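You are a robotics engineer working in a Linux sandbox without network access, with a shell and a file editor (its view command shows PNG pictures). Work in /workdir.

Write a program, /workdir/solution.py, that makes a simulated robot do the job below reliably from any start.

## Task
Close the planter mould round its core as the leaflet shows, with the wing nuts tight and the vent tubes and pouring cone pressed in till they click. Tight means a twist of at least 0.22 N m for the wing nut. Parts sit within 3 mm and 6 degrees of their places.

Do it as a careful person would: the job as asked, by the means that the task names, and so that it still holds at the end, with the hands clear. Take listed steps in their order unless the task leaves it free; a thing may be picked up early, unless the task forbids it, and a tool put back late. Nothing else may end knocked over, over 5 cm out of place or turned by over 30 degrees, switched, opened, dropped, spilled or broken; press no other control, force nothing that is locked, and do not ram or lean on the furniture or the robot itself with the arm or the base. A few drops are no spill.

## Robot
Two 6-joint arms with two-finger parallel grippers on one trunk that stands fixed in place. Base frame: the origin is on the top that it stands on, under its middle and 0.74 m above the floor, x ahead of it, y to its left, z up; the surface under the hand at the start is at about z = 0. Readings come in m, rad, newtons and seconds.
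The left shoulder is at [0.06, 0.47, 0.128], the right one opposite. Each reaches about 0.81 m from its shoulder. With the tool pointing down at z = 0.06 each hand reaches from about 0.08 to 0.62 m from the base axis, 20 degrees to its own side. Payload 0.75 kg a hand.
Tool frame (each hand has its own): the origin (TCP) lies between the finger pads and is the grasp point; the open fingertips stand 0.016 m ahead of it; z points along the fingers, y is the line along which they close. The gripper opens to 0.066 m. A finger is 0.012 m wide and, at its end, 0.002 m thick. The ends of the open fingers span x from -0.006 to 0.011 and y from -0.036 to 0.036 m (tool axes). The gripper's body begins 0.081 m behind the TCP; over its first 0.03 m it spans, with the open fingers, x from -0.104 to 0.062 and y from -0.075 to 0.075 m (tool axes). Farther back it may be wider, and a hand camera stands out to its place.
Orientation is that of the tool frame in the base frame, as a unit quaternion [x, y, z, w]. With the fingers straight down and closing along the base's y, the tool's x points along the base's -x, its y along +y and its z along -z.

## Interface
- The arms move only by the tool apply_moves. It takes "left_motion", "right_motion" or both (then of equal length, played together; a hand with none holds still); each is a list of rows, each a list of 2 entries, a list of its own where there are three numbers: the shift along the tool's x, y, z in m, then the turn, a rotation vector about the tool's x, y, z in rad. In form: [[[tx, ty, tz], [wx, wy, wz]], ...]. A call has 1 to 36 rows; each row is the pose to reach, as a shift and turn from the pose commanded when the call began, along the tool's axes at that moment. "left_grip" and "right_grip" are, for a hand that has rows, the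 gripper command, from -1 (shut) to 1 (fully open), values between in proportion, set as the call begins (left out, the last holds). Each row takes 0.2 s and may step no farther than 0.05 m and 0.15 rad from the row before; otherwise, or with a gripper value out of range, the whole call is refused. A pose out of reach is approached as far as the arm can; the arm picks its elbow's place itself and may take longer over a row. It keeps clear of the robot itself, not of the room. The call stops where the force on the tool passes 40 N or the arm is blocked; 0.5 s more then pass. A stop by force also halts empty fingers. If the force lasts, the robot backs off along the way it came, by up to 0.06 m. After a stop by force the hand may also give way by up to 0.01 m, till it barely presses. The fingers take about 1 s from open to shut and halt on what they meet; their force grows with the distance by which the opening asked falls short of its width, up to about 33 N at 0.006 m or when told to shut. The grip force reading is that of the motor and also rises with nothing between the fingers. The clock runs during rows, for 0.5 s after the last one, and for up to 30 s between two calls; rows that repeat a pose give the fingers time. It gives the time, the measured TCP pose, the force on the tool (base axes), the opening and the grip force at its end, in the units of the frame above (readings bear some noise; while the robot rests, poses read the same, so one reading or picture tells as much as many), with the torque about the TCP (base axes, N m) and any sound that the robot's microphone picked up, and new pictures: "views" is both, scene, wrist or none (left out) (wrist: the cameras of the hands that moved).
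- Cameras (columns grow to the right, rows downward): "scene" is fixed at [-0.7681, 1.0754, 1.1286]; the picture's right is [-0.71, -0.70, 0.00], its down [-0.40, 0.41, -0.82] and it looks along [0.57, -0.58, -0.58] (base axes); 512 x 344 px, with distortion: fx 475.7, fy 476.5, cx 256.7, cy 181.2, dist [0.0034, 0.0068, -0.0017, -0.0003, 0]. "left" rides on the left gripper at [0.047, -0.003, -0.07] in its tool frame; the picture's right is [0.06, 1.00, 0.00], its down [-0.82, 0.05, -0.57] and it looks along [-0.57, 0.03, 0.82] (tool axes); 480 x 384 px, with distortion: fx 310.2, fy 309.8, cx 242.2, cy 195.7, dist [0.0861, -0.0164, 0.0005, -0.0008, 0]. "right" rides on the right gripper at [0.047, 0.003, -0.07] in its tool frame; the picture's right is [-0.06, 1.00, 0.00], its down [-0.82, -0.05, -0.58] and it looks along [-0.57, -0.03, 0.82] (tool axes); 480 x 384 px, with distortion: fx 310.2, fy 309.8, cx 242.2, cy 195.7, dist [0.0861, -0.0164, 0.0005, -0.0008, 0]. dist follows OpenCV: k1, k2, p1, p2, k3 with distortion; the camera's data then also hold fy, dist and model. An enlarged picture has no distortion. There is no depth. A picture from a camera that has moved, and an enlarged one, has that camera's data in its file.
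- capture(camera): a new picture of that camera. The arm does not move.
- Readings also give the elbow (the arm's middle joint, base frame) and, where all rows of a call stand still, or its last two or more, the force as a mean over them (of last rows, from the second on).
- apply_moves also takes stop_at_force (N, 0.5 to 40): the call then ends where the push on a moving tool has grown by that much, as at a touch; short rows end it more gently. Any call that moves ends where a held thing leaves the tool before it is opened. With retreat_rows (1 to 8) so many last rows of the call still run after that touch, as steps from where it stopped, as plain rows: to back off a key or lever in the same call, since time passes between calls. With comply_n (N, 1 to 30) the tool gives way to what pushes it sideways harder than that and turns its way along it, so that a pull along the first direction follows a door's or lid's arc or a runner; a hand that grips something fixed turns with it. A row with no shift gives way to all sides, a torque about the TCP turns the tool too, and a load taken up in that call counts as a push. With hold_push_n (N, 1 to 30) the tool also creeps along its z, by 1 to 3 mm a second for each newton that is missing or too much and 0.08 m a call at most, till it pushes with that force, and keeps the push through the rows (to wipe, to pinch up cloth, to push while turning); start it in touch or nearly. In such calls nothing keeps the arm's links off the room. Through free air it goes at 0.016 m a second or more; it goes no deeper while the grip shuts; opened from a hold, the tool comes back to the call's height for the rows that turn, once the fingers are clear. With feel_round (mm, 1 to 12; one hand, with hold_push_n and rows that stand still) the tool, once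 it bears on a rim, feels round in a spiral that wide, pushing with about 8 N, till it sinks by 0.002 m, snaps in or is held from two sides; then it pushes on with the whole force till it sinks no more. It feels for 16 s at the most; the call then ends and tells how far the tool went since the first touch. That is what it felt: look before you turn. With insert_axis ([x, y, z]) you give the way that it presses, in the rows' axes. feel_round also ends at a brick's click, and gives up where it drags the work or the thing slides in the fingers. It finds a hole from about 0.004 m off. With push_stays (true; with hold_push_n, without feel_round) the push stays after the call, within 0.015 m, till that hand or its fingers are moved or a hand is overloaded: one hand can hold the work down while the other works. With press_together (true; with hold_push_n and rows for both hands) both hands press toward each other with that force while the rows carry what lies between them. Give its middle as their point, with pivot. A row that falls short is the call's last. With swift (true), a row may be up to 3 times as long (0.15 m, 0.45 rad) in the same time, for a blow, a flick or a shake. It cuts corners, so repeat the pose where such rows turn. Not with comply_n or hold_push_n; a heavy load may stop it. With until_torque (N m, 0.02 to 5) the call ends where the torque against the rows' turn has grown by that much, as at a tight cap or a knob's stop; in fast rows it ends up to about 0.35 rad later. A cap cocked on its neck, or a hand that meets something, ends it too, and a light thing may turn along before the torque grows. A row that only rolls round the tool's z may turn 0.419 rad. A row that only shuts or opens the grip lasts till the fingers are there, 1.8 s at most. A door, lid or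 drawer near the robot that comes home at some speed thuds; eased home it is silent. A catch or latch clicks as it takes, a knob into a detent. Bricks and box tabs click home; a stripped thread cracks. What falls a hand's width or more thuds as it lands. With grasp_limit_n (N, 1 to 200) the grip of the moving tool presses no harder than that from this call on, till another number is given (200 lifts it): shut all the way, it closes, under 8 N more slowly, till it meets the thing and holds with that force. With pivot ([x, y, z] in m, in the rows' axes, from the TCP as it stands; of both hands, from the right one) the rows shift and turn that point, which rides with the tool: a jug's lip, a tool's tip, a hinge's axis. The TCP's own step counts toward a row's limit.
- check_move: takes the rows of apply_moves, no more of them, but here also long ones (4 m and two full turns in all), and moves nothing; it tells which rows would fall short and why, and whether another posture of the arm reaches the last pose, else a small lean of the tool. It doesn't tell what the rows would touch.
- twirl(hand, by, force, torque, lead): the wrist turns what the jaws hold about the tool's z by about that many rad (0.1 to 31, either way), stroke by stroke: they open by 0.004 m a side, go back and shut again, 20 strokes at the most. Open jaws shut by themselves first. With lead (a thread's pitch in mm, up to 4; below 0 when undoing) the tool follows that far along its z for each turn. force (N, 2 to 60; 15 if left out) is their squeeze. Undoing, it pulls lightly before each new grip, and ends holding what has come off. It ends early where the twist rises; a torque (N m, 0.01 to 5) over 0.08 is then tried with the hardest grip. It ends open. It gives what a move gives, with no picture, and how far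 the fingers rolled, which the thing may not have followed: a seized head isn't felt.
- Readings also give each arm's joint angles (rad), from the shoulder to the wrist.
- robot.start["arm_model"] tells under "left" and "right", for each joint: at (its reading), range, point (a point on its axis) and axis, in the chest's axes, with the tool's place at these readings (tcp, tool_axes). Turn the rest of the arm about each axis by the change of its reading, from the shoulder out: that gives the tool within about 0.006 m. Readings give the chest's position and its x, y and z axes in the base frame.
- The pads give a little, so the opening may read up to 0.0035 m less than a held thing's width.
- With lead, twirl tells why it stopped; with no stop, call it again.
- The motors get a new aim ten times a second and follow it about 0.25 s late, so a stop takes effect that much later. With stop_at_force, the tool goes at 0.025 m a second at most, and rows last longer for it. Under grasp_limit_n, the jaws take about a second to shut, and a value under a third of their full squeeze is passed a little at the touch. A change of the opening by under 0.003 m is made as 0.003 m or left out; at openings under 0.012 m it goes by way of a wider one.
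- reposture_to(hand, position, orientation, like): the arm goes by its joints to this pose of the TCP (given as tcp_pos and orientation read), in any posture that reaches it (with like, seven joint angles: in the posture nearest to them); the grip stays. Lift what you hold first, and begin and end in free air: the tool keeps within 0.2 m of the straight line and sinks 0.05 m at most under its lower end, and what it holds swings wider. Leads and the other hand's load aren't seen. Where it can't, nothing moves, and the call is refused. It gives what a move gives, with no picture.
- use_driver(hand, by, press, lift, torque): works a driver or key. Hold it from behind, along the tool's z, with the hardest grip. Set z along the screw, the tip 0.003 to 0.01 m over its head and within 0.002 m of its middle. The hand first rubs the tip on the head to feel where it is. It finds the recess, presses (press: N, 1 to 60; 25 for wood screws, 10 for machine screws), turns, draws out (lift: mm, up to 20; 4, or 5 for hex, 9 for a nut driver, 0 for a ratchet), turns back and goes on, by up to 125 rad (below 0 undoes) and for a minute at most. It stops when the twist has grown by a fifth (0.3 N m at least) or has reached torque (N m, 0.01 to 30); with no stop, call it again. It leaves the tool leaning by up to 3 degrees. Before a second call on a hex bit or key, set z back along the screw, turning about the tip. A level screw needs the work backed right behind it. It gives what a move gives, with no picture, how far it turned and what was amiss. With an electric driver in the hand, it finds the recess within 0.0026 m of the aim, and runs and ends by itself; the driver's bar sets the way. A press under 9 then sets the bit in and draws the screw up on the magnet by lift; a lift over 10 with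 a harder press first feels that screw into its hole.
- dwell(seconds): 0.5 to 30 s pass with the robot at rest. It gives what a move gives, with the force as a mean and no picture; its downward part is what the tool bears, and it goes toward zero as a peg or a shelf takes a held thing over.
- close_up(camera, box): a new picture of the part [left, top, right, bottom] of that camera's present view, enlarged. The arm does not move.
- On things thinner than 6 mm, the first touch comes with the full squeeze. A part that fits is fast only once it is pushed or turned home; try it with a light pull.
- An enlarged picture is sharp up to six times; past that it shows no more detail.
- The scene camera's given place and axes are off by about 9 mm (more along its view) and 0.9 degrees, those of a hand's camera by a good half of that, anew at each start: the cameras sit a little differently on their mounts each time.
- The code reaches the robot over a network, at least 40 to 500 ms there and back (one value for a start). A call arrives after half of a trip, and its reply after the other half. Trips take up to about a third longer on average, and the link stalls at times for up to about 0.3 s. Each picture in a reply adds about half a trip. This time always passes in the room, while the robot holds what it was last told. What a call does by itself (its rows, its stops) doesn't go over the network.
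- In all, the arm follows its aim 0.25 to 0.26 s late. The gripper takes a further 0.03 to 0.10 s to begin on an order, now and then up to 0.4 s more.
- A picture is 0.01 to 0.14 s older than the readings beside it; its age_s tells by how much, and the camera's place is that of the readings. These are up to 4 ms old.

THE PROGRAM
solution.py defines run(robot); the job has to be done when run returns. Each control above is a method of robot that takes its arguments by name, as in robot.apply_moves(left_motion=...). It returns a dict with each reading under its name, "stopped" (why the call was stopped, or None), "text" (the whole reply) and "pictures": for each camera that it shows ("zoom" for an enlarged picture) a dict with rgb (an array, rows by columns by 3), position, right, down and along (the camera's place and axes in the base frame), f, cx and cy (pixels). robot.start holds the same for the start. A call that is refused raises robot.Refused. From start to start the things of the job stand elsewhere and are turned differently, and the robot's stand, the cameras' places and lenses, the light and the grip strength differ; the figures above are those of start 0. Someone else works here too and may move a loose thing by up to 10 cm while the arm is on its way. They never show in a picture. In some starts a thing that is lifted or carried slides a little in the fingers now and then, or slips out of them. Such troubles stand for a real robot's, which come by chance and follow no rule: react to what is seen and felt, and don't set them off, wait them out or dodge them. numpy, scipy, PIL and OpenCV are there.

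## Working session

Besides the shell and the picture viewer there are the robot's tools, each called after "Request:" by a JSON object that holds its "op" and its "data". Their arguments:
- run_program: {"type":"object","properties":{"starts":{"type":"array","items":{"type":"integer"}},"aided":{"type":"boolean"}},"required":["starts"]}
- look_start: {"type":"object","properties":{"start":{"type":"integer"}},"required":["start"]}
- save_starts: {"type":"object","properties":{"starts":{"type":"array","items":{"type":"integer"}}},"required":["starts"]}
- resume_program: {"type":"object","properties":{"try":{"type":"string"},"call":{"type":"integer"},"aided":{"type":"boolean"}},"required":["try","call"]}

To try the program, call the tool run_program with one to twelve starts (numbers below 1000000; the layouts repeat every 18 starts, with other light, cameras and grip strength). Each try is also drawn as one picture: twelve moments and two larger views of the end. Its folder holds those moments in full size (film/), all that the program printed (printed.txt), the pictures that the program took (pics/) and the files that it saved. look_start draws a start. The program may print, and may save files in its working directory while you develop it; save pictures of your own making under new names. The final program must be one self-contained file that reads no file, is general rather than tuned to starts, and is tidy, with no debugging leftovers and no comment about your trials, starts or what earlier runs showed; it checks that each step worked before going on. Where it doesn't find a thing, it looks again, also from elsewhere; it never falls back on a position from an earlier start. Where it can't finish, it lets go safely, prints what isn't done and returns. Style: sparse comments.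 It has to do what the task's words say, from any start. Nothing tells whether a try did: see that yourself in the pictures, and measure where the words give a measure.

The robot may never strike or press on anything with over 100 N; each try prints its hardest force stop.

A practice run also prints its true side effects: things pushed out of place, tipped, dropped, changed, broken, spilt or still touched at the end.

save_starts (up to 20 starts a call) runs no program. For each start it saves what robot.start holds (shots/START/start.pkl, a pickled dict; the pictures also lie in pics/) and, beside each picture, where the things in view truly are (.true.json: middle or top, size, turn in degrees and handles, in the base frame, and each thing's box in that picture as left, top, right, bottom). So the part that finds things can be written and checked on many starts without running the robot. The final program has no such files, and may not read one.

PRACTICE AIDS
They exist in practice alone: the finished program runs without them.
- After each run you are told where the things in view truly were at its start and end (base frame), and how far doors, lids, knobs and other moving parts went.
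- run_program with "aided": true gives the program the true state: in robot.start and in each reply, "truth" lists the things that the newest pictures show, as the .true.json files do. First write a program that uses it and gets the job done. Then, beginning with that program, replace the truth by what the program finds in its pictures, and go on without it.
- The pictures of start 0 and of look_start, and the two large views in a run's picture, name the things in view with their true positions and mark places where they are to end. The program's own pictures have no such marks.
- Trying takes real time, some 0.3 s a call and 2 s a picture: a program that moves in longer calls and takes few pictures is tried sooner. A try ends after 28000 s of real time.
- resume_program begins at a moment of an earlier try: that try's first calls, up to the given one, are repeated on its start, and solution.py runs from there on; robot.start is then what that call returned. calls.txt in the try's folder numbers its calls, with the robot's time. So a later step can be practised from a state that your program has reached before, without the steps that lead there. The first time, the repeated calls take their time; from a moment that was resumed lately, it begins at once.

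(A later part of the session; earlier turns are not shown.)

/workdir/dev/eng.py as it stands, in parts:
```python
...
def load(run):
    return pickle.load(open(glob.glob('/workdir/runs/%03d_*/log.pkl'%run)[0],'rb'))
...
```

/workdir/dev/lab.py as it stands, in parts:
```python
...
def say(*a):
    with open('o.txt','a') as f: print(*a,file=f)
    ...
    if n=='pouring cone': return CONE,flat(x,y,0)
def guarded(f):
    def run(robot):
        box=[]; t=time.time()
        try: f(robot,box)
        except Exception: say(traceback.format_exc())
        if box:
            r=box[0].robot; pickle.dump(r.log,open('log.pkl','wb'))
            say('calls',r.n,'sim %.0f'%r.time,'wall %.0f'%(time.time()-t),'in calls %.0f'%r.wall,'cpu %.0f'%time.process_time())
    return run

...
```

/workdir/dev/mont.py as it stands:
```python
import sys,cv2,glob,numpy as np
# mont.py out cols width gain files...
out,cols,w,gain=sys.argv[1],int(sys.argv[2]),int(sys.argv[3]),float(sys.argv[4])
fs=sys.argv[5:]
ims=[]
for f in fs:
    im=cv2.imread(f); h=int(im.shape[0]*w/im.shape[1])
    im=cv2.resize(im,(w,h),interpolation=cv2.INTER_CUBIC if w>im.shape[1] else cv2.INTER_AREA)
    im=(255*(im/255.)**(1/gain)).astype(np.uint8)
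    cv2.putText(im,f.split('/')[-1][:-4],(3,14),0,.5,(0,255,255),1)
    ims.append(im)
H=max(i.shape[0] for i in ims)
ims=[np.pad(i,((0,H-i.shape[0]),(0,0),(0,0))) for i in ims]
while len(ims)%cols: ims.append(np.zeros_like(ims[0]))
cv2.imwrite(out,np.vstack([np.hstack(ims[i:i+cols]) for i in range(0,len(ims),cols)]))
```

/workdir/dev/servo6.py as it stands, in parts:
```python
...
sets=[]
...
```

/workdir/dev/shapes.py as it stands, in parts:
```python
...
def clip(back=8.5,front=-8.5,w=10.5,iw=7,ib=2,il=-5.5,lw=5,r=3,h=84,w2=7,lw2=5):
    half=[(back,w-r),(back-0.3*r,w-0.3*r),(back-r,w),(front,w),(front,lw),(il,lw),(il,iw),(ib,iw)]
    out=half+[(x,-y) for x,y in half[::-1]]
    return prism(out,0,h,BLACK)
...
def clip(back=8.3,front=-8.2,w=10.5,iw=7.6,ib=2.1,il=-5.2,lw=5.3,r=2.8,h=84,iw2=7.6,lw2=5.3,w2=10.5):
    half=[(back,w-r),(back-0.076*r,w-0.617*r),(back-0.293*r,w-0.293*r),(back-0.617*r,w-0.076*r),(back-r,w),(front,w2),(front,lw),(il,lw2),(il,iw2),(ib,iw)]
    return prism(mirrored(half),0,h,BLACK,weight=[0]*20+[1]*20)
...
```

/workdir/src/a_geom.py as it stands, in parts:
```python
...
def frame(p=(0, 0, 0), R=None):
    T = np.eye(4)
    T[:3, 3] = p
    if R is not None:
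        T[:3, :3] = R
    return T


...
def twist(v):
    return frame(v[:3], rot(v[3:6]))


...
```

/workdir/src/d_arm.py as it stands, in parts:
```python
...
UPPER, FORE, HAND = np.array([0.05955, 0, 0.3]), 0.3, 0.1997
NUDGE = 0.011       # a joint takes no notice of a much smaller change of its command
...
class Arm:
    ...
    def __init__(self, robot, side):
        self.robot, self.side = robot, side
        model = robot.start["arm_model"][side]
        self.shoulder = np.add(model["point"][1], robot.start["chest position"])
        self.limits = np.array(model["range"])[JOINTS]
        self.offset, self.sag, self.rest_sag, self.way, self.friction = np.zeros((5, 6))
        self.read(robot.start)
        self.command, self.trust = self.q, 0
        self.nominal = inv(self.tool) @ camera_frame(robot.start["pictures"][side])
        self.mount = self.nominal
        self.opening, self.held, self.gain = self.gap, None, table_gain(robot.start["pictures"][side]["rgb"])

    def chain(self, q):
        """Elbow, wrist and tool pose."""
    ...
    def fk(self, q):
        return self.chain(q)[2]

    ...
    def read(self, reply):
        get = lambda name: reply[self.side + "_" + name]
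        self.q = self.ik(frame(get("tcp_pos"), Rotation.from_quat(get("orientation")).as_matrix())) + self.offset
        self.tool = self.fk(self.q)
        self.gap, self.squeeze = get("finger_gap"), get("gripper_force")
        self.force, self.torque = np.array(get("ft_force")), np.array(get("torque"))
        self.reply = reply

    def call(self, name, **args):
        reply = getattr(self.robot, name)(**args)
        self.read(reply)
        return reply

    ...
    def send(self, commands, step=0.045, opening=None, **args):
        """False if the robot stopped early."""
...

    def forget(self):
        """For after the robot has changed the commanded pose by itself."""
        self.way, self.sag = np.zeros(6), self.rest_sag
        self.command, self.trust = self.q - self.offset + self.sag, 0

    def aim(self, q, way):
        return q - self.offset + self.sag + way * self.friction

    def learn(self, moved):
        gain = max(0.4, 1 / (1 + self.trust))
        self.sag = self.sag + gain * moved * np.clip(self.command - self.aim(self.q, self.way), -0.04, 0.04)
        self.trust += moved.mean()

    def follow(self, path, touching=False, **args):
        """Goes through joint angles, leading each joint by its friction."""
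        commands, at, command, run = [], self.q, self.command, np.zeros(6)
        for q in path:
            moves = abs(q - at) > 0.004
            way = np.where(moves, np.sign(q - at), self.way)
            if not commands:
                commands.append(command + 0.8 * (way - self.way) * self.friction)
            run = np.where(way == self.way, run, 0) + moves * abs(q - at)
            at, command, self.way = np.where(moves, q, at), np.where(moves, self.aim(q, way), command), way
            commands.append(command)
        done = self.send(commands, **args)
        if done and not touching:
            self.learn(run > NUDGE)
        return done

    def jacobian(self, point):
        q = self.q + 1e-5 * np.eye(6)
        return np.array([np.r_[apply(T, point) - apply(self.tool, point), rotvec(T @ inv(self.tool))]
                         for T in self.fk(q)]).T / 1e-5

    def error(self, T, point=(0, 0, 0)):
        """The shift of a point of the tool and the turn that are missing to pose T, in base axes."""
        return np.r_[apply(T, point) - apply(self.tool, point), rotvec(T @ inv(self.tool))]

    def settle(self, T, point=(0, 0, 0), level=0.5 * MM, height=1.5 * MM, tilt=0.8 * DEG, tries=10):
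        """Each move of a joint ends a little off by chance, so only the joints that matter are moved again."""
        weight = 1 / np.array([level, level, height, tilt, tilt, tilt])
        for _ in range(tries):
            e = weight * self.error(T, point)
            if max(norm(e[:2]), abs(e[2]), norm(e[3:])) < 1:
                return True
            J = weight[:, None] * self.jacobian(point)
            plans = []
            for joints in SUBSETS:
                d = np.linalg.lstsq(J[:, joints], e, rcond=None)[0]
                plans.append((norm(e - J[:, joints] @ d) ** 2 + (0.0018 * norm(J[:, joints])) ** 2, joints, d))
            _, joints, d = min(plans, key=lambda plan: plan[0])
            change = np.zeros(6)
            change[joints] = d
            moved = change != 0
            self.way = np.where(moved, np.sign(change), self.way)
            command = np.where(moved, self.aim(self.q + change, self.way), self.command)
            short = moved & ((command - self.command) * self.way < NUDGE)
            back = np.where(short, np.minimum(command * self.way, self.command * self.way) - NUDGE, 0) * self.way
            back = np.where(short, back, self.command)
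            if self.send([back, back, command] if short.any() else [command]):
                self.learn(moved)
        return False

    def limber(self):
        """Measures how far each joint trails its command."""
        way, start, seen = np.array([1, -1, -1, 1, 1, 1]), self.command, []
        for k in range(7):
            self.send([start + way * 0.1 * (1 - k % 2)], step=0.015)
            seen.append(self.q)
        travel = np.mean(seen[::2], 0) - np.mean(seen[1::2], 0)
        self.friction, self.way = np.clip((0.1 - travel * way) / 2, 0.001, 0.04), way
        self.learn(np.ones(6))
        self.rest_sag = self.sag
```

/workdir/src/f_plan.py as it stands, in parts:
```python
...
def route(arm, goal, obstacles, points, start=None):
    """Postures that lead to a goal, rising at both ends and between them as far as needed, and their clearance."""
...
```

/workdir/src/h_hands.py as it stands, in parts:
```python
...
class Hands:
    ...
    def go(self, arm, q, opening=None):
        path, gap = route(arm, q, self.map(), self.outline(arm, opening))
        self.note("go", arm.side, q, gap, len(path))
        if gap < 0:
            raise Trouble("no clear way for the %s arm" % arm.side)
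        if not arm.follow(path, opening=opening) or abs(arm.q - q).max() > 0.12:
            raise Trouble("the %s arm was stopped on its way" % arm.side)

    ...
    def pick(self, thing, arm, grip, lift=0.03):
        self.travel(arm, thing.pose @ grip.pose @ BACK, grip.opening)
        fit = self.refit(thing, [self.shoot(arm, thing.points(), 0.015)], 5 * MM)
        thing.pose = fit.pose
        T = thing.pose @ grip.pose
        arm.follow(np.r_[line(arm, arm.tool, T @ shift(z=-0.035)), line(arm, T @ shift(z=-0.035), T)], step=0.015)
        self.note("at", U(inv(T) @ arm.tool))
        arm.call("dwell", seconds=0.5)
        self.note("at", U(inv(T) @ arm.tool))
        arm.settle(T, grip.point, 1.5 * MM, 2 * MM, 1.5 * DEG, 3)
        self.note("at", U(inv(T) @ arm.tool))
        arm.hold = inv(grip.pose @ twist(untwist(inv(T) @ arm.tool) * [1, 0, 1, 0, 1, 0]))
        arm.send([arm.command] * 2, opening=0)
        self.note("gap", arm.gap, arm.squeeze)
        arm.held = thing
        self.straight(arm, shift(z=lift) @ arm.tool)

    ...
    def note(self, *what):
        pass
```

```bash
cd /workdir; cat dev/ex.py dev/servo6.py solution.py dev/last.sh; ls runs/025_*
```

```text
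from lab import *
def assembly(job):
    m=PLATE.mesh
    for t in job.things:
        if t.seat is not None: m=m+t.kind.mesh.moved(inv(job.things[0].pose)@t.pose)
    return m
def sight(job,arm,seat,pts=None,margin=.03,up=0):
    plate=job.things[0]; thing=arm.held; thing.pose=arm.tool@arm.hold
    P=np.r_[thing.points(),apply(plate.pose@seat,thing.kind.points)] if pts is None else apply(thing.pose,pts)
    s=job.shoot(arm,P,margin); O=frame(thing.kind.centre*[1,1,0])
    f=job.in_hand(arm,s,3*MM if pts is None else 1*MM); arm.hold=inv(s.tool())@f.pose; thing.pose=f.pose
    g=Fit(assembly(job),plate.pose,[s],frame(plate.centre()),(1.5,1.5,1,.3,.3,.3),2*MM,[(thing.kind.mesh,f.pose)],300)
    say('  plate',U(inv(plate.pose)@g.pose),round(g.quality,2),round(g.seen),'part vs seat',U(inv(g.pose@seat@O)@f.pose@O))
    snap(job,'sight',[s],f,g)
    return g.pose
def measure(job,arm,thing):
    plate=job.things[0]; s=job.shoot(arm,thing.points(),.03); seat=thing.seat; thing.seat=None
    g=Fit(assembly(job),plate.pose,[s],frame(plate.centre()),(1.5,1.5,1,.3,.3,.3),2*MM,[(thing.kind.mesh,thing.pose)],300)
    f=Fit(thing.kind.mesh,g.pose@seat,[s],frame(thing.centre()),(2,2,2,1,1,2),2*MM,[(assembly(job),g.pose)])
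    thing.seat=seat; thing.pose=plate.pose@inv(g.pose)@f.pose
    O=frame(thing.kind.centre); say('  placed',U(inv(g.pose@seat@O)@f.pose@O),round(f.quality,2),round(g.quality,2)); snap(job,'placed',[s],f,g)
def fetch(job,things,goals,rise,rests=None):
    goals=np.array(goals)
    for attempt in range(2):
        t0=time.time(); plans=[]
        for thing in things:
            pl=Planner(job.arms,thing.kind,job.map([thing])); takes=pl.takes(thing.pose); d=pl.direct(takes,thing.pose,goals,rise)
            plans.append((d[0] if d else 99,thing,pl,takes,d))
        say('  direct',[round(p[0],1) for p in plans],'%.1fs'%(time.time()-t0))
        c,thing,pl,takes,d=min(plans,key=lambda p:p[0])
        if c<4 or attempt: break
        r=pl.relay(takes,goals,rise,rests or [frame(-thing.kind.centre*[1,1,0])]); say('  relay',r and (r[0],r[1].side,U(r[3])),'%.1fs'%(time.time()-t0))
        if not r or r[0]+3>c: break
        job.pick(thing,r[1],r[2]); job.set_down(r[1],r[2],r[3])
    _,arm,grip,goal=d
    say(thing.kind.name,arm.side,'grip',np.round(grip.pose[:3,3]*1e3),np.round(grip.pose[:3,2],2),grip.cost,'goal',U(inv(job.things[0].pose)@goal))
    job.pick(thing,arm,grip)
    return thing,arm,grip,goal
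def push(arm,n,feel=None,rows=2,**k):
    z0=arm.tool
    if feel: k['feel_round']=feel
    r=arm.call('apply_moves',**{arm.side+'_motion':[[[0,0,0],[0,0,0]]]*rows},hold_push_n=n,insert_axis=(arm.tool[:3,:3].T@-EZ).tolist(),**k)
    say('  push',n,feel,np.round((arm.tool[:3,3]-z0[:3,3])*1e3,1),arm.force,'t=%.1f'%r['time_s']); arm.forget()
def put(job,things,seats,rise,entry,point,out=0,pts=None,feel=False):
    plate=job.things[0]
    thing,arm,grip,goal=fetch(job,things,[plate.pose@s for s in seats],rise)
    seat=inv(plate.pose)@goal
    top=seat@shift(x=out,z=entry)
    job.travel(arm,shift(z=.012)@plate.pose@top@inv(arm.hold))
    M=sight(job,arm,top)
    for k in range(3):
        T=M@top@inv(arm.hold); P=apply(arm.hold,point)
        job.straight(arm,shift(z=.004)@T,step=.01)
        ok=arm.settle(shift(z=.004)@T,P,.7*MM,2*MM,.6*DEG,4); say('  settle',ok,np.round(arm.error(T,P)*1e3,1))
        M=sight(job,arm,top,pts); T=M@top@inv(arm.hold)
        if feel: push(arm,10,3); e=arm.error(shift(z=-.01)@T,P)
        else: arm.follow(line(arm,T,shift(z=-.010)@T),step=.004,touching=True); e=arm.error(shift(z=-.01)@T,P); say('  in',np.round(e*1e3,1),arm.force)
        if e[2]>-.005: break
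        M=sight(job,arm,top,pts)
    else: raise Trouble('jam')
    T=M@seat@inv(arm.hold)
    if entry>.03 and arm.error(T)[2]<-.03:
        job.straight(arm,T@arm.hold@shift(x=out/2,z=.02)@inv(arm.hold),touching=True); say('  low',np.round(arm.error(T,P)*1e3,1),arm.force)
    arm.follow(line(arm,shift(z=min(.012,-arm.error(T)[2]))@T,shift(z=-.003)@T),step=.006,touching=True); say('  down',np.round(arm.error(T,P)*1e3,1),arm.force)
    sight(job,arm,seat)
    arm.send([arm.command]*2,opening=grip.opening); arm.held=None; thing.pose=plate.pose@seat; thing.seat=seat
    job.straight(arm,shift(z=.05)@arm.tool)
    measure(job,arm,thing); thing.pose=plate.pose@seat
    say(truths(job,thing.kind.name))
    return seat
def loose(job,kind): return sorted([t for t in job.things if t.kind is kind and t.seat is None],key=lambda t:norm(t.centre()-job.things[0].centre()))
from lab import *
from scipy.optimize import least_squares
class R: pass
def calls(L,start):
    r=R(); r.start=start; out={}
    for h in ('left','right'):
        a=Arm(r,h); C=a.tool; prev=a.q; way=np.zeros(6); run=np.zeros(6); D=[]
        for name,k,o in L:
            if name!='apply_moves' or h+'_motion' not in k: continue
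            if 'hold_push_n' in k or o['stopped']: break
            rows=k[h+'_motion']; Cs=[C@twist(np.r_[x[0],x[1]]) for x in rows]; c0=prev
            ext=prev.copy()
            for T in Cs:
                c=a.ik(T); d=c-prev; w=np.where(abs(d)>1e-3,np.sign(d),way); run=np.where(w==way,run,0)+abs(d); way=w; prev=c
            C=Cs[-1]; a.read(o); D.append(dict(C=C,c=c,q=a.q,way=way.copy(),run=run.copy(),moved=abs(c-c0),last=abs(d)))
        out[h]=(a,D)
    return out
sets=[]
L=[x for x in load(21)]+[x for x in load(22) if x[0]<=77]+[x for x in load(23) if x[0]<=116]+load(24)
sets.append(('14',calls([x[1:] for x in L],pickle.load(open('/workdir/shots/14/start.pkl','rb')))))
for s in (14,3):
    L=pickle.load(open('/workdir/runs/019_start%d/log.pkl'%s,'rb')); sets.append((str(s),calls(L[1:],L[0][2])))
def load_(a,q):
    e,w,T=a.chain(q); u=np.array([np.cos(q[0]),np.sin(q[0]),0]); t=T[:3,3]
    re,rw,rt=[(x-a.shoulder)@u for x in (e,w,t)]
    return np.array([0,(1.2*re+0.9*rw+0.3*rt),(0.9*rw+0.3*rt-1.2*re),0,0,0])
if __name__=='__main__':
  for name,S in sets:
    for h,(a,D) in S.items():
        if len(D)<20: continue
        use=np.array([(d['run']>.035)&(d['moved']>.02) for d in D]); tau=np.array([load_(a,d['q']) for d in D]); way=np.array([d['way'] for d in D])
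        C0=D[0]['C']; Cs=np.array([d['C'] for d in D]); Q=np.array([d['q'] for d in D])
        def res(x,useE=1):
            E=C0@twist(x[:6]*useE)@inv(C0)
            return (a.ik(E@Cs)-Q-way*(x[6:12]+tau*np.r_[0,x[12:14],0,0,0])-tau*np.r_[0,x[14:16],0,0,0]-x[16:22])*1e3
        for useE in (0,1):
            f=least_squares(lambda x:np.r_[res(x,useE)[use],x*50],np.zeros(22),loss='soft_l1',f_scale=4); r=res(f.x,useE)
            print(name,h,useE,'E',np.round(f.x[:6]*1e3),'f0',np.round(f.x[6:12]*1e3),'k',np.round(f.x[12:16]*1e3),'const',np.round(f.x[16:]*1e3),'rms',np.round([r[use[:,j],j].std() for j in range(6)],1),use.sum(0))
import sys; sys.path.insert(0,'/workdir/dev')
from ex import *
@guarded
def run(robot,box):
    job=Hands(Rob(robot)); box.append(job); rng=np.random.default_rng(int(robot.start['left_tcp_pos'][0]*1e4))
    pickle.dump(robot.start,open('start.pkl','wb'))
    def sync(a,q):
        T=a.fk(q); r=a.call('reposture_to',hand=a.side,position=T[:3,3].tolist(),orientation=Rotation.from_matrix(T[:3,:3]).as_quat().tolist()); a.command=q
        say('sync',r['time_s'],np.round((q-a.q)*1e3))
    for a in job.arms: sync(a,a.ik(shift(z=.04)@a.tool))
    for a in job.arms: a.send([np.array([np.sign(a.shoulder[1]) * 0.25, -0.5, 1.9, 0, 1.5, 0])])
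    for a in job.arms:
        s=np.sign(a.shoulder[1])
        for k in range(22):
            while True:
                T=shift(rng.uniform(.12,.45),s*rng.uniform(-.08,.45),rng.uniform(.2,.26))@turn(*rng.uniform(-.7,.7,2))@turn(z=rng.uniform(-3,3))@DOWN
                q=a.ik(T); q1=q+rng.choice([-1,1],6)*rng.uniform(.04,.08,6)
                P=placed(a.fk(np.linspace(a.command,q1,10)),hand_points(OPEN))
                if min(a.ease(q),a.ease(q1))>0.02 and P[...,2].min()>.15 and P[...,0].min()>.04 and P[...,0].max()<.56 and abs(q-a.command).max()<2.5: break
            a.send([q1,q1]); a.send([q],step=.012)
        a.send([np.array([s * 0.25, -0.5, 1.9, 0, 1.5, 0])])
#!/bin/bash
# last.sh [cols] [width]
d=$(ls -d /workdir/runs/*|tail -1); cat $d/o.txt
ls $d/d_*.png >/dev/null 2>&1 && python3 /workdir/dev/mont.py /workdir/tmp/m.png ${1:-4} ${2:-400} 1 $d/d_*.png
runs/025_start1:
o.txt
pics
printed.txt
solution.py
start.pkl

runs/025_start12:
o.txt
pics
printed.txt
solution.py
start.pkl

runs/025_start14:
calls.txt
film
film.png
log.pkl
o.txt
pics
printed.txt
solution.py
start.pkl

runs/025_start7:
calls.txt
film
film.png
log.pkl
o.txt
pics
printed.txt
solution.py
start.pkl
```

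```bash
cd /workdir; ls -la --time-style=full-iso runs/025_start1 runs/025_start14 | head -30; cat runs/025_start14/o.txt runs/025_start7/o.txt
python3 - <<'E'
import re
s=open('/workdir/dev/lab.py').read()
s=s.replace("""        box=[]; t=time.time()
""","""        box=[]; t=time.time(); watchdog()
""")
s=s.replace("def guarded(f):","""def watchdog(cpu=900,wall=3000):
    import threading
    t0=time.time(); c0=time.process_time()
    def watch():
        while True:
            threading.Event().wait(5)
            if time.process_time()-c0>cpu or time.time()-t0>wall: say('WATCHDOG'); os._exit(1)
    threading.Thread(target=watch,daemon=True).start()
def guarded(f):""")
open('/workdir/dev/lab.py','w').write(s)
E
cat > dev/servo7.py <<'E'
from lab import *
from scipy.optimize import least_squares
class R: pass
def load_(a,q):
    e,w,T=a.chain(q); u=np.array([np.cos(q[0]),np.sin(q[0]),0]); t=T[:3,3]
    re,rw,rt=[(x-a.shoulder)@u for x in (e,w,t)]
    return re,rw-re,rt-rw
out=[]
for s in (14,7):
    L=pickle.load(open('/workdir/runs/025_start%d/log.pkl'%s,'rb')); r=R(); r.start=pickle.load(open('/workdir/runs/025_start%d/start.pkl'%s,'rb'))
    for h in ('left','right'):
        a=Arm(r,h); D=[]
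        for n,name,k,o in L:
            if name=='reposture_to' and k['hand']==h:
                C=frame(k['position'],Rotation.from_quat(k['orientation']).as_matrix()); prev=a.ik(C); continue
            if h+'_motion' not in k: continue
            rows=k[h+'_motion']; c0=prev; C=C@twist(np.r_[rows[-1][0],rows[-1][1]]); c=a.ik(C); prev=c; a.read(o)
            if abs(c-c0).max()<0.1: D.append((c,a.q,np.sign(c-c0),load_(a,a.q),c-c0))
        c,q,w,l,d=(np.array(x) for x in zip(*D)); out.append((s,h,c,q,w,l,d))
        e=(c-q)*1e3
        print(s,h,len(D))
        for j in range(6):
            A=np.c_[np.ones(len(D)),w[:,j]]
            x=np.linalg.lstsq(A,e[:,j],rcond=None)[0]
            print('  j',j,np.round(x,1),'rms %.1f'%(e[:,j]-A@x).std(), '+:',np.round(np.sort(e[w[:,j]>0,j])).astype(int),'-:',np.round(np.sort(e[w[:,j]<0,j])).astype(int))
pickle.dump(out,open('/workdir/tmp/servo.pkl','wb'))
E
cd dev; timeout 100 python3 servo7.py
```

```text
runs/025_start1:
total 1628
drwxr-xr-x  4 agent agent    4096 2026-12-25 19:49:50.820226285 +0000 .
drwxr-xr-x 36 agent agent    4096 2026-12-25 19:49:52.916226361 +0000 ..
drwxr-xr-x  2 agent agent    4096 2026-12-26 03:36:29.253249605 +0000 .link
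-rw-r--r--  1 agent agent      82 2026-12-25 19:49:51.624649519 +0000 o.txt
drwxr-xr-x  2 agent agent    4096 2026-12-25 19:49:49.266607969 +0000 pics
-rw-r--r--  1 agent agent       0 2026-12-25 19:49:49.248653400 +0000 printed.txt
-rw-r--r--  1 agent agent    1321 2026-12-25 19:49:48.936472889 +0000 solution.py
-rw-r--r--  1 agent agent 1641387 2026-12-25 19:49:50.056226257 +0000 start.pkl

runs/025_start14:
total 3224
drwxr-xr-x  4 agent agent    4096 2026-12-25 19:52:29.220232074 +0000 .
drwxr-xr-x 36 agent agent    4096 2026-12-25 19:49:52.916226361 +0000 ..
-rw-r--r--  1 agent agent    2289 1970-01-01 00:00:00.000000000 +0000 calls.txt
drwxr-xr-x  2 agent agent    4096 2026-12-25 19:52:28.504232048 +0000 film
-rw-r--r--  1 agent agent 1376264 1970-01-01 00:00:00.000000000 +0000 film.png
-rw-r--r--  1 agent agent  249846 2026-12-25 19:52:17.186185843 +0000 log.pkl
-rw-r--r--  1 agent agent     128 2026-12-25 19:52:17.192231634 +0000 o.txt
drwxr-xr-x  2 agent agent    4096 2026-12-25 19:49:53.235431353 +0000 pics
-rw-r--r--  1 agent agent       0 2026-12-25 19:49:53.223440803 +0000 printed.txt
-rw-r--r--  1 agent agent    1321 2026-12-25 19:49:52.919767391 +0000 solution.py
-rw-r--r--  1 agent agent 1641395 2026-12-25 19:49:53.860226396 +0000 start.pkl
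sync 0.9 [  0.  -4. -21.   3.   5.   0.]
sync 1.9 [  1.  -4. -21.  -1.   6.   1.]
calls 102 sim 236 wall 143 in calls 143 cpu 1
sync 1.0 [ -1.  -5. -22.   1.   4.  -0.]
sync 2.1 [  1.  -3. -25.   0.   8.  -1.]
calls 100 sim 220 wall 139 in calls 138 cpu 1
14 left 23
  j 0 [-0.5  5.5] rms 3.1 +: [ 2  2  3  4  5  6  7  9 11] -: [-9 -8 -7 -7 -7 -7 -6 -6 -6 -5 -4 -2  1]
  j 1 [-11.    8.4] rms 6.7 +: [-10  -8  -7  -6  -4  -4  -2  -2  -1  -1   0   1   1   1   3] -: [-36 -34 -21 -20 -14 -13 -12  -6]
  j 2 [-12.2   8.1] rms 6.3 +: [-24 -10  -2  -2  -1  -1  -1   1   2] -: [-30 -30 -29 -20 -20 -20 -19 -19 -19 -18 -16 -15 -15 -14]
  j 3 [-0.6  2.1] rms 3.8 +: [-6 -1  0  0  0  0  2  3  5  5 10] -: [-8 -7 -6 -5 -4 -4 -3 -2 -2  0  1  6]
  j 4 [0.7 3.1] rms 4.3 +: [-2 -2 -1 -1  0  3  6  8 12 14] -: [-6 -6 -6 -5 -4 -3 -3 -3 -1  0  1  1  2]
  j 5 [0.3 3.7] rms 3.9 +: [-2 -1  0  0  1  2  3  4  4  4  5  5  9  9 10 11] -: [-7 -6 -6 -5 -4  1  4]
14 right 22
  j 0 [0.9 5.1] rms 1.7 +: [4 4 5 5 5 5 6 7 8 8 9] -: [-8 -6 -5 -5 -4 -4 -4 -3 -3 -2 -2]
  j 1 [-12.8   9.6] rms 5.4 +: [-9 -7 -6 -4 -4 -3 -2  0  0  2] -: [-31 -30 -28 -27 -27 -26 -22 -20 -19 -17 -14  -8]
  j 2 [-10.6  10.1] rms 3.9 +: [-7 -6 -6 -3 -1 -1  0  1  2  2  2  5  5] -: [-25 -25 -24 -24 -21 -20 -18 -15 -14]
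  j 3 [0.3 2.6] rms 4.0 +: [-3 -1  0  1  1  1  2  2  3  5  5  6  9 11] -: [-9 -6 -6 -2 -2  0  3  4]
  j 4 [0.1 3.8] rms 3.7 +: [-2  1  2  2  2  4  4  5  6  8 12] -: [-10  -9  -7  -4  -4  -4  -3  -1  -1  -1   3]
  j 5 [0.3 6.2] rms 2.3 +: [ 4  4  5  6  6  7  7  7  7  9  9 10] -: [-10  -8  -8  -7  -6  -5  -5  -5  -4   0]
7 left 25
  j 0 [-0.8  4.9] rms 3.3 +: [-5  3  3  4  5  5  5  5  5  6  6  7] -: [-15  -8  -7  -7  -6  -6  -5  -5  -5  -4  -1   0]
  j 1 [-10.5   7.7] rms 5.8 +: [-7 -7 -7 -5 -4 -4 -4 -3 -3 -2 -2 -2 -1 -1 -1 -1  1] -: [-33 -28 -23 -20 -14 -13  -2]
  j 2 [-11.5   8.4] rms 4.5 +: [-12 -11  -9  -3  -2   1   2   3] -: [-25 -24 -23 -22 -22 -21 -21 -20 -20 -20 -20 -19 -18 -17 -16 -15]
  j 3 [-0.2  3.3] rms 4.2 +: [-6 -1 -1  0  2  2  2  3  6  6  8  8  8] -: [-10  -9  -8  -6  -6  -3  -2  -1   0   1   3]
  j 4 [1.  2.6] rms 3.1 +: [-3 -2  0  1  3  3  3  5  5  5  5  7  7  7  7  8] -: [-6 -3 -2 -2 -2  1  4]
  j 5 [-1.   6.5] rms 3.8 +: [-4  1  2  3  5  5  5  6  6  7  9 10 13] -: [-13 -10 -10  -9  -9  -8  -8  -6  -6  -6  -3]
7 right 23
  j 0 [-0.8  5.7] rms 1.8 +: [0 2 3 4 5 5 5 5 5 6 7 7 7 7] -: [-10  -7  -7  -7  -6  -6  -6  -5  -5]
  j 1 [-11.2   9.9] rms 8.2 +: [-4 -4 -3 -2 -2 -1 -1 -1  0  4] -: [-36 -34 -32 -31 -26 -22 -22 -20 -18 -17 -16  -3   2]
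  j 2 [-10.4   9.9] rms 2.9 +: [-4 -4 -2 -1 -1  0  0  1  2  3] -: [-25 -24 -23 -23 -23 -22 -21 -20 -20 -18 -17 -16 -13]
  j 3 [-0.4  6.4] rms 4.8 +: [-4  0  2  3  3  4  5  8  8 10 10 13 18] -: [-11 -11 -10  -9  -9  -5  -5  -5  -5   0]
  j 4 [0.3 2.8] rms 3.3 +: [-4 -2 -1  1  2  3  3  4  4  4  4  5  6  7  8] -: [-8 -7 -3 -3 -2  0  2  2]
  j 5 [-1.8  5.1] rms 3.5 +: [-5 -1  0  2  2  2  3  4  5  5  6  7  7  7] -: [-14 -12  -8  -7  -6  -6  -4  -2  -2]
```

```bash
cd /workdir/dev; cat > servo8.py <<'E'
import pickle,numpy as np
from scipy.optimize import least_squares
np.set_printoptions(precision=1,suppress=True,linewidth=200)
out=pickle.load(open('/workdir/tmp/servo.pkl','rb'))
c,q,w,l,d=(np.concatenate([o[k] for o in out]) for k in range(2,7)); e=(c-q)*1e3
ok=abs(d).min(1)>.03; c,q,w,l,d,e=(x[ok] for x in (c,q,w,l,d,e))
for j in (1,2):
  for s in (1,-1):
    m=w[:,j]==s
    for cols in ([0,1,2],[1,2],[1]):
      A=np.c_[np.ones(m.sum()),l[m][:,cols]]
      f=least_squares(lambda x:A@x-e[m,j],np.zeros(A.shape[1]),loss='soft_l1',f_scale=3)
      print(j,s,cols,f.x,'rms %.1f mad %.1f'%(f.fun.std(),1.48*np.median(abs(f.fun))),m.sum())
for j in (0,3,4,5):
    A=np.c_[np.ones(len(e)),w[:,j],l[:,2]*np.cos(q[:,3]),np.sin(q[:,3])*np.sin(q[:,4]),d[:,j]]
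    f=least_squares(lambda x:A@x-e[:,j],np.zeros(A.shape[1]),loss='soft_l1',f_scale=3)
    print(j,f.x,'rms %.1f mad %.1f'%(f.fun.std(),1.48*np.median(abs(f.fun))))
E
python3 servo8.py
```

```text
1 1 [0, 1, 2] [  76.8  -17.2 -262.6   -6.4] rms 2.6 mad 2.8 50
1 1 [1, 2] [  35.8 -128.4   -3.4] rms 3.1 mad 2.5 50
1 1 [1] [  29.4 -106.7] rms 3.1 mad 2.4 50
1 -1 [0, 1, 2] [  58.4  -80.9 -257.   -18.1] rms 2.9 mad 3.1 38
1 -1 [1, 2] [  335.8 -1200.1    -0.9] rms 8.9 mad 7.8 38
1 -1 [1] [  334.3 -1195.1] rms 8.9 mad 7.7 38
2 1 [0, 1, 2] [-188.1  -12.6  627.3  -14.4] rms 4.6 mad 3.5 39
2 1 [1, 2] [-184.8  615.3   -8. ] rms 4.9 mad 3.2 39
2 1 [1] [-188.1  626. ] rms 4.9 mad 3.5 39
2 -1 [0, 1, 2] [ -3.6   1.9 -55.8 -14.3] rms 3.9 mad 3.5 49
2 -1 [1, 2] [-10.1 -33.8 -14.8] rms 3.9 mad 3.5 49
2 -1 [1] [-22.4   8.1] rms 4.0 mad 4.3 49
0 [-0.2  5.2 -8.1 -0.8  6.1] rms 2.3 mad 1.8
3 [ 0.1  2.   5.5  9.4 29.6] rms 2.5 mad 1.9
4 [  0.4   0.1 -18.3  -0.3  48.7] rms 3.4 mad 3.0
5 [-0.9  2.6 -5.3 -1.2 49.4] rms 3.5 mad 3.0
```

```bash
cd /workdir; grep -h " at " runs/02[2-4]*/o.txt | head -24; cd dev; cat > servo9.py <<'E'
from servo6 import *
out=pickle.load(open('/workdir/tmp/servo.pkl','rb'))
S=[]
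a=sets[0][1]['left'][0]
def reach(q):
    e,w,T=a.chain(q); u=np.array([np.cos(q[0]),np.sin(q[0]),0]); t=T[:3,3]
    re,rw,rt=[(x-a.shoulder)@u for x in (e,w,t)]
    return re,rw-re,rt-rw
for name,Z in sets[:1]:
    for h,(arm,D) in Z.items():
        C0=D[0]['C']
        S.append((arm,np.array([d['C'] for d in D]),np.array([d['q'] for d in D]),np.array([d['way'] for d in D]),np.array([(d['run']>.035)&(d['moved']>.02) for d in D]),C0))
        S[-1]+=(np.array([reach(q) for q in S[-1][2]]),)
c,q,w,l,d=(np.concatenate([o[k] for o in out]) for k in range(2,7))
def lead(x,q,w,l):
    t1=l@[1,x[0],x[1]]; t2=l[:,1]+x[2]*l[:,2]
    e=w*x[3:9]
    e[:,1]+=t1*(x[9]+x[10]*w[:,1]); e[:,2]+=t2*(x[11]+x[12]*w[:,2])
    e[:,3]+=x[13]*np.sin(q[:,3])*np.sin(q[:,4]); e[:,4]+=x[14]*l[:,2]
    return e
def res(x):
    r=[((c-q)*1e3-lead(x,q,w,l))[abs(d)>.03]]
    for k,(arm,Cs,Q,W,use,C0,L) in enumerate(S):
        E=C0@twist(x[15+6*k:21+6*k]*1e-3)@inv(C0)
        r.append(((arm.ik(E@Cs)-Q)*1e3-lead(x,Q,W,L))[use])
    return np.concatenate(r)
x0=np.r_[.5,.15,.2,5,2,2,3,3,5,-50,30,-35,25,0,0,np.zeros(12)]
f=least_squares(res,x0,loss='soft_l1',f_scale=3); np.set_printoptions(precision=2); print(f.x); x=f.x
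r=(c-q)*1e3-lead(x,q,w,l); print([round(1.48*np.median(abs(r[abs(d[:,j])>.03,j])),1) for j in range(6)])
for k,(arm,Cs,Q,W,use,C0,L) in enumerate(S):
    E=C0@twist(x[15+6*k:21+6*k]*1e-3)@inv(C0); r=(arm.ik(E@Cs)-Q)*1e3-lead(x,Q,W,L); print([round(1.48*np.median(abs(r[use[:,j],j])),1) for j in range(6)],use.sum(0),L.min(0),L.max(0))
E
timeout 200 python3 servo9.py
```

```text
  at [-1.69  0.64  0.08 -0.08 -0.11 -0.43]
  at [ 0.94  0.42  0.64 -0.1   1.01 -0.24]
  at [-1.    1.85 -5.05 -0.12 -0.42  0.33]
  at [-0.79 -0.54 -1.73  0.54 -0.35  0.11]
  at [-2.56  1.7  -5.3  -0.28 -0.71  0.54]
  at [ 0.96  0.63  0.17 -0.14  0.09  0.48]
  at [-0.47 -0.53 -3.28  0.32  0.13 -0.08]
  at [-1.07 -0.33  1.04 -0.16 -0.18  0.32]
  at [-2.01  2.26 -4.56 -0.12 -0.61 -0.13]
  at [-1.2   0.49 -1.7   0.56 -0.45  0.27]
  at [ 2.61 -1.32 -0.67  0.69 -0.12 -0.09]
  at [ 0.97 -1.09 -0.07  0.58 -0.84  0.23]
  at [-0.81 -1.3  -4.88  0.59  0.31 -0.12]
  at [-0.95 -1.26 -4.48  0.59  0.31 -0.12]
  at [-1.4   0.99  0.89 -0.54  0.2   0.12]
  at [-3.05 -2.09  7.17 -0.16  0.89  0.65]
  at [-3.   -1.89  7.17 -0.25  0.82  0.65]
  at [-0.45 -0.32  3.26 -0.37  0.52  0.04]
  at [-0.71 -6.36 -2.57  1.42 -0.02 -0.08]
  at [-0.67 -6.42 -2.25  1.42 -0.02 -0.08]
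  at [ 0.49 -2.73  0.54  0.3   0.38 -0.14]
[  0.64   0.21   0.37   4.83   2.61   7.25   3.66   3.11   6.02 -52.31  29.62 -35.52   8.05   8.97 -19.77   0.39  -0.08  -6.59   5.86 -20.27  -1.45  -0.39   0.61  -7.07   8.72 -18.06  -4.54]
[np.float64(2.2), np.float64(3.1), np.float64(3.7), np.float64(2.2), np.float64(3.5), np.float64(3.0)]
[np.float64(4.0), np.float64(3.9), np.float64(4.3), np.float64(4.3), np.float64(3.8), np.float64(3.5)] [28 38 50 22 50 35] [-0.1   0.25 -0.06] [0.24 0.3  0.12]
[np.float64(3.1), np.float64(3.2), np.float64(3.0), np.float64(2.2), np.float64(2.8), np.float64(4.4)] [20 26 27 21 28 23] [-0.1   0.29 -0.06] [0.24 0.3  0.11]
```

```bash
cd /workdir; python3 - <<'E'
s=open('src/d_arm.py').read()
s=s.replace("""        self.offset, self.sag, self.rest_sag, self.way, self.friction = np.zeros((5, 6))
        self.read(robot.start)
        self.command, self.trust = self.q, 0
""","""        self.offset, self.sag, self.way = np.zeros((3, 6))
        self.read(robot.start)
        self.forget()
""")
a=s.index("    def forget(self):"); b=s.index("    def jacobian")
s=s[:a]+'''    def aim(self, q, way):
        """The command at which the joints, moving the given way, come to rest at q despite weight and friction."""
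        upper = UPPER[0] * np.cos(q[1]) + UPPER[2] * np.sin(q[1])
        pitch = q[1] + q[2] - np.pi / 2
        fore = FORE * np.cos(pitch)
        hand = HAND * (np.cos(pitch) * np.cos(q[4]) - np.sin(pitch) * np.sin(q[4]) * np.cos(q[3]))
        shoulder, elbow = upper + 0.64 * fore + 0.21 * hand, fore + 0.37 * hand
        friction = np.array([4.8, 2.6 + 29.6 * abs(shoulder), 7.2 + 8 * elbow, 3.7, 3.1, 6])
        weight = np.array([0, -52.3 * shoulder, -35.5 * elbow, 9 * np.sin(q[3]) * np.sin(q[4]), -20 * hand, 0])
        return q - self.offset + self.sag + 1e-3 * (weight + way * friction)

    def forget(self):
        """For after the robot has changed the commanded pose by itself."""
        self.way = np.zeros(6)
        self.command, self.lost = self.aim(self.q, self.way), True

    def sync(self):
        """Makes the commanded pose known again; in free air only."""
        if self.lost:
            T = self.fk(self.command)
            try:
                self.call("reposture_to", hand=self.side, position=T[:3, 3].tolist(),
                          orientation=Rotation.from_matrix(T[:3, :3]).as_quat().tolist(),
                          like=list(self.reply[self.side + "_joint angles"]))
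                self.lost = False
            except self.robot.Refused:
                pass

    def learn(self, moved, gain):
        if not self.lost:
            self.sag = self.sag + gain * moved * np.clip(self.command - self.aim(self.q, self.way), -0.015, 0.015)

    def follow(self, path, touching=False, **args):
        """Goes through joint angles, leading each joint by its friction."""
        commands, at, command, run = [], self.q, self.command, np.zeros(6)
        for q in path:
            moves = abs(q - at) > 0.004
            way = np.where(moves, np.sign(q - at), self.way)
            if not commands:
                commands.append(command + 0.8 * (self.aim(at, way) - self.aim(at, self.way)))
            run = np.where(way == self.way, run, 0) + moves * abs(q - at)
            at, command, self.way = np.where(moves, q, at), np.where(moves, self.aim(q, way), command), way
            commands.append(command)
        done = self.send(commands, **args)
        if done and not touching:
            self.learn(run > NUDGE, 0.25)
        return done

'''+s[b:]
s=s.replace("self.learn(moved)\n        return False","self.learn(moved, 0.4)\n        return False")
s=s[:s.index("\n    def limber")]
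open('src/d_arm.py','w').write(s)
s=open('src/h_hands.py').read()
s=s.replace("""        path, gap = route(arm, q,""","""        arm.sync()
        path, gap = route(arm, q,""")
s=s.replace("""        arm.call("dwell", seconds=0.5)
        self.note("at", U(inv(T) @ arm.tool))
""","")
open('src/h_hands.py','w').write(s)
E
tail -30 src/d_arm.py; cat runs/021_start14/solution.py runs/024_start14/solution.py; python3 -c "
import pickle; s=pickle.load(open('shots/14/start.pkl','rb')); print(s.keys())"; ls shots/14 shots/14/pics; cat runs/024_start14/o.txt | head -70
```

```text
                         for T in self.fk(q)]).T / 1e-5

    def error(self, T, point=(0, 0, 0)):
        """The shift of a point of the tool and the turn that are missing to pose T, in base axes."""
        return np.r_[apply(T, point) - apply(self.tool, point), rotvec(T @ inv(self.tool))]

    def settle(self, T, point=(0, 0, 0), level=0.5 * MM, height=1.5 * MM, tilt=0.8 * DEG, tries=10):
        """Each move of a joint ends a little off by chance, so only the joints that matter are moved again."""
        weight = 1 / np.array([level, level, height, tilt, tilt, tilt])
        for _ in range(tries):
            e = weight * self.error(T, point)
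            if max(norm(e[:2]), abs(e[2]), norm(e[3:])) < 1:
                return True
            J = weight[:, None] * self.jacobian(point)
            plans = []
            for joints in SUBSETS:
                d = np.linalg.lstsq(J[:, joints], e, rcond=None)[0]
                plans.append((norm(e - J[:, joints] @ d) ** 2 + (0.0018 * norm(J[:, joints])) ** 2, joints, d))
            _, joints, d = min(plans, key=lambda plan: plan[0])
            change = np.zeros(6)
            change[joints] = d
            moved = change != 0
            self.way = np.where(moved, np.sign(change), self.way)
            command = np.where(moved, self.aim(self.q + change, self.way), self.command)
            short = moved & ((command - self.command) * self.way < NUDGE)
            back = np.where(short, np.minimum(command * self.way, self.command * self.way) - NUDGE, 0) * self.way
            back = np.where(short, back, self.command)
            if self.send([back, back, command] if short.any() else [command]):
                self.learn(moved, 0.4)
        return False
import sys; sys.path.insert(0,'/workdir/dev')
from lab import *
@guarded
def run(robot,box):
    job=Hands(Rob(robot)); box.append(job)
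    job.things=[Thing(*truth_pose(t)) for t in robot.start['truth']]
    job.things.append(Thing(CONE,flat(.4966,-.1265,0)))
    job.fixtures.append((prism(box_(40,200),0,260,WHITE),shift(.62,0.0)))
    say([t.kind.name for t in job.things])
    plate=job.things[0]; cal=Calibration(job.arms); cal.origin=plate.pose
    for a in job.arms:
        a.limber(); say(a.side,a.friction,a.sag)
        shots=[job.shoot(a)]
        for gap in (.04,.018):
            a.send([a.command]*2,opening=gap); shots.append(job.shoot(a))
        cal.add_fingers(a,shots)
    for a in job.arms:
        for k,T in enumerate(job.varied_views(a,apply(cal.plate,[0,0,.04]),6)):
            say(np.round(a.ik(T),2))
            job.travel(a,T,opening=OPEN)
            s=job.shoot(a,plate.points(),.01)
            f=Fit(PLATE.mesh,cal.plate,[s],s.tool(),(10,10,10,3,3,3),(12 if k<1 else 6 if k<3 else 3)*MM)
            snap(job,'cal',[s],f); say(a.side,'q %.2f'%f.quality,U(inv(cal.plate)@f.pose))
            cal.add_plate(s,f); plate.pose=cal.plate
    say(np.round(cal.misfit,1)); say(cal.plate)
    for a in job.arms: say(a.offset/DEG,U(inv(a.nominal)@a.mount))
    checkpoint(job,'cal14')
import eng; box_=eng.box
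import sys; sys.path.insert(0,'/workdir/dev')
from ex import *
@guarded
def run(robot,box):
    job=restore(robot,'q2_14'); box.append(job)
    for t in job.things:
        if t.seat is not None: t.pose=job.things[0].pose@t.seat
    S=lambda *A:[turn(z=a*DEG)@shift(z=.018) for a in A]
    put(job,loose(job,QUARTER),S(45),.12,.09,(.06,0,0),.002)
    put(job,loose(job,QUARTER),S(225),.12,.09,(.06,0,0),.002,feel=True)
    checkpoint(job,'q4_14')
dict_keys(['stopped', 'text', 'time_s', 'left_tcp_pos', 'left_orientation', 'left_ft_force', 'left_torque', 'left_finger_gap', 'left_gripper_force', 'left_joint angles', 'left_elbow', 'right_tcp_pos', 'right_orientation', 'right_ft_force', 'right_torque', 'right_finger_gap', 'right_gripper_force', 'right_joint angles', 'right_elbow', 'chest position', 'chest axes', 'pictures', 'arm_model'])
shots/14:
pics
start.pkl

shots/14/pics:
000_left.json
000_left.png
000_left.true.json
000_right.json
000_right.png
000_right.true.json
000_scene.json
000_scene.png
000_scene.true.json
  direct [np.float64(8.4), np.float64(9.1)] 0.2s
  relay (np.float64(1.4704118734314926), 'left', array([220.97, -50.  ,   0.  ,   0.  ,   0.  , 180.  ])) 0.3s
  refit quarter q=0.77 n=166 [ 0.78  3.41  0.77 -0.43  0.3   0.51]
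  at [-0.81 -1.3  -4.88  0.59  0.31 -0.12]
  at [-0.95 -1.26 -4.48  0.59  0.31 -0.12]
  at [-1.4   0.99  0.89 -0.54  0.2   0.12]
  gap 0.0054 25.0
  held [-1.07 -1.03 -0.1  -0.23  0.24 -0.59] 0.75 177.7
  down [-0.4 -0.1  0.7  0.2  5.  -0.7]
  direct [np.float64(1.7), np.float64(9.1)] 0.1s
quarter right grip [ 55. -20.  88.] [ 0.07  0.25 -0.97] 0.3 goal [ 0. -0. 18.  0. -0. 45.]
  refit quarter q=0.77 n=132 [-1.03  3.35  0.11 -0.1  -0.18 -0.82]
  at [-3.05 -2.09  7.17 -0.16  0.89  0.65]
  at [-3.   -1.89  7.17 -0.25  0.82  0.65]
  at [-0.45 -0.32  3.26 -0.37  0.52  0.04]
  gap 0.0059 24.9
  held [-1.73  0.69  1.08 -0.17  0.54 -1.11] 0.78 161.5
  plate [ 0.68  0.03  0.19 -0.07  0.07  0.04] 0.69 228 part vs seat [ 1.44 -1.91 12.92  0.59 -0.93  1.04]
  settle False [-1.2 -0.6 -5.9 -3.2  4.7  0.4]
  held [-0.89  0.07  0.56 -0.15  0.54  0.44] 0.74 161.5
  plate [ 0.45 -0.04  0.39 -0.1   0.02  0.05] 0.7 230 part vs seat [ 1.86  1.    5.24  0.98 -0.08 -0.53]
  in [ 3.1 -1.8  1.4 -3.9 -5.3 -3.6] [-1.6 -0.8  1.7]
  low [  0.7   2.4 -18.8   3.2  -4.7   3.7] [0.3 0.7 3.5]
  down [ -4.   -1.9 -10.  -20.   14.6   6.3] [ 0.   2.9 15.9]
  held [-0.49 -0.11  0.32 -0.78 -0.05  0.03] 0.71 164.2
  plate [ 0.63 -0.51 -0.26 -0.17 -0.18 -0.21] 0.61 246 part vs seat [ 3.8   4.05 10.57  1.31 -0.3  -0.39]
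  placed [ 0.92  1.03  3.43  2.46 -2.88  0.27] 0.64 0.62
[([0.344, 0.511, 0.045], 125.0, 0), ([0.353, 0.051, 0.063], 46.0, 0), ([0.267, -0.035, 0.063], -136.0, 0), ([0.355, -0.034, 0.075], -45.0, 4)]
  direct [np.float64(0.6)] 0.1s
quarter left grip [ 55. -20.  88.] [ 0.07  0.25 -0.97] 0.3 goal [   0.   -0.   18.    0.    0. -135.]
  refit quarter q=0.84 n=158 [-0.29  1.58  0.23 -0.31  0.18 -0.21]
  at [-0.71 -6.36 -2.57  1.42 -0.02 -0.08]
  at [-0.67 -6.42 -2.25  1.42 -0.02 -0.08]
  at [ 0.49 -2.73  0.54  0.3   0.38 -0.14]
  gap 0.0059 24.7
  held [-1.3   0.9   0.01 -0.72 -0.01 -1.09] 0.77 151.2
  plate [ 0.01 -0.57  0.9  -0.16  0.03  0.11] 0.54 220 part vs seat [ 5.06 -1.09 13.36 -0.93 -1.    0.75]
  settle False [  0.7  -0.9   4.4 -21.7  -2.5   1. ]
  held [-0.49  0.02  0.32 -0.19  0.28  0.27] 0.77 163.29999999999998
  plate [ 0.06 -0.34  0.55 -0.16  0.05 -0.04] 0.55 222 part vs seat [ 1.67 -0.42 -4.17 -0.43 -1.13 -0.29]
  push 10 3 [  2.    0.9 -70. ] [-1.  -0.8  1.9] t=290.5
  down [-0.1 -0.   1.1  4.1 -8.4 -4.9] [ 4.5 -3.3 13.1]
  held [-0.37  0.09  0.41  0.08  0.5   0.14] 0.73 144.29999999999998
  plate [-0.17  0.57  0.13 -0.15 -0.09  0.08] 0.67 152 part vs seat [ 0.59  0.43 -0.94  0.95 -0.27  0.01]
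  placed [ 0.67  0.07 -0.51  0.24  0.26  0.42] 0.81 0.68
[([0.267, 0.051, 0.063], 136.0, 0), ([0.353, 0.052, 0.063], 46.0, 0), ([0.267, -0.035, 0.063], -135.0, 0), ([0.355, -0.034, 0.075], -45.0, 4)]
== checkpoint q4_14 024_start14 call 182 t=295
calls 182 sim 295 wall 133 in calls 130 cpu 4
```

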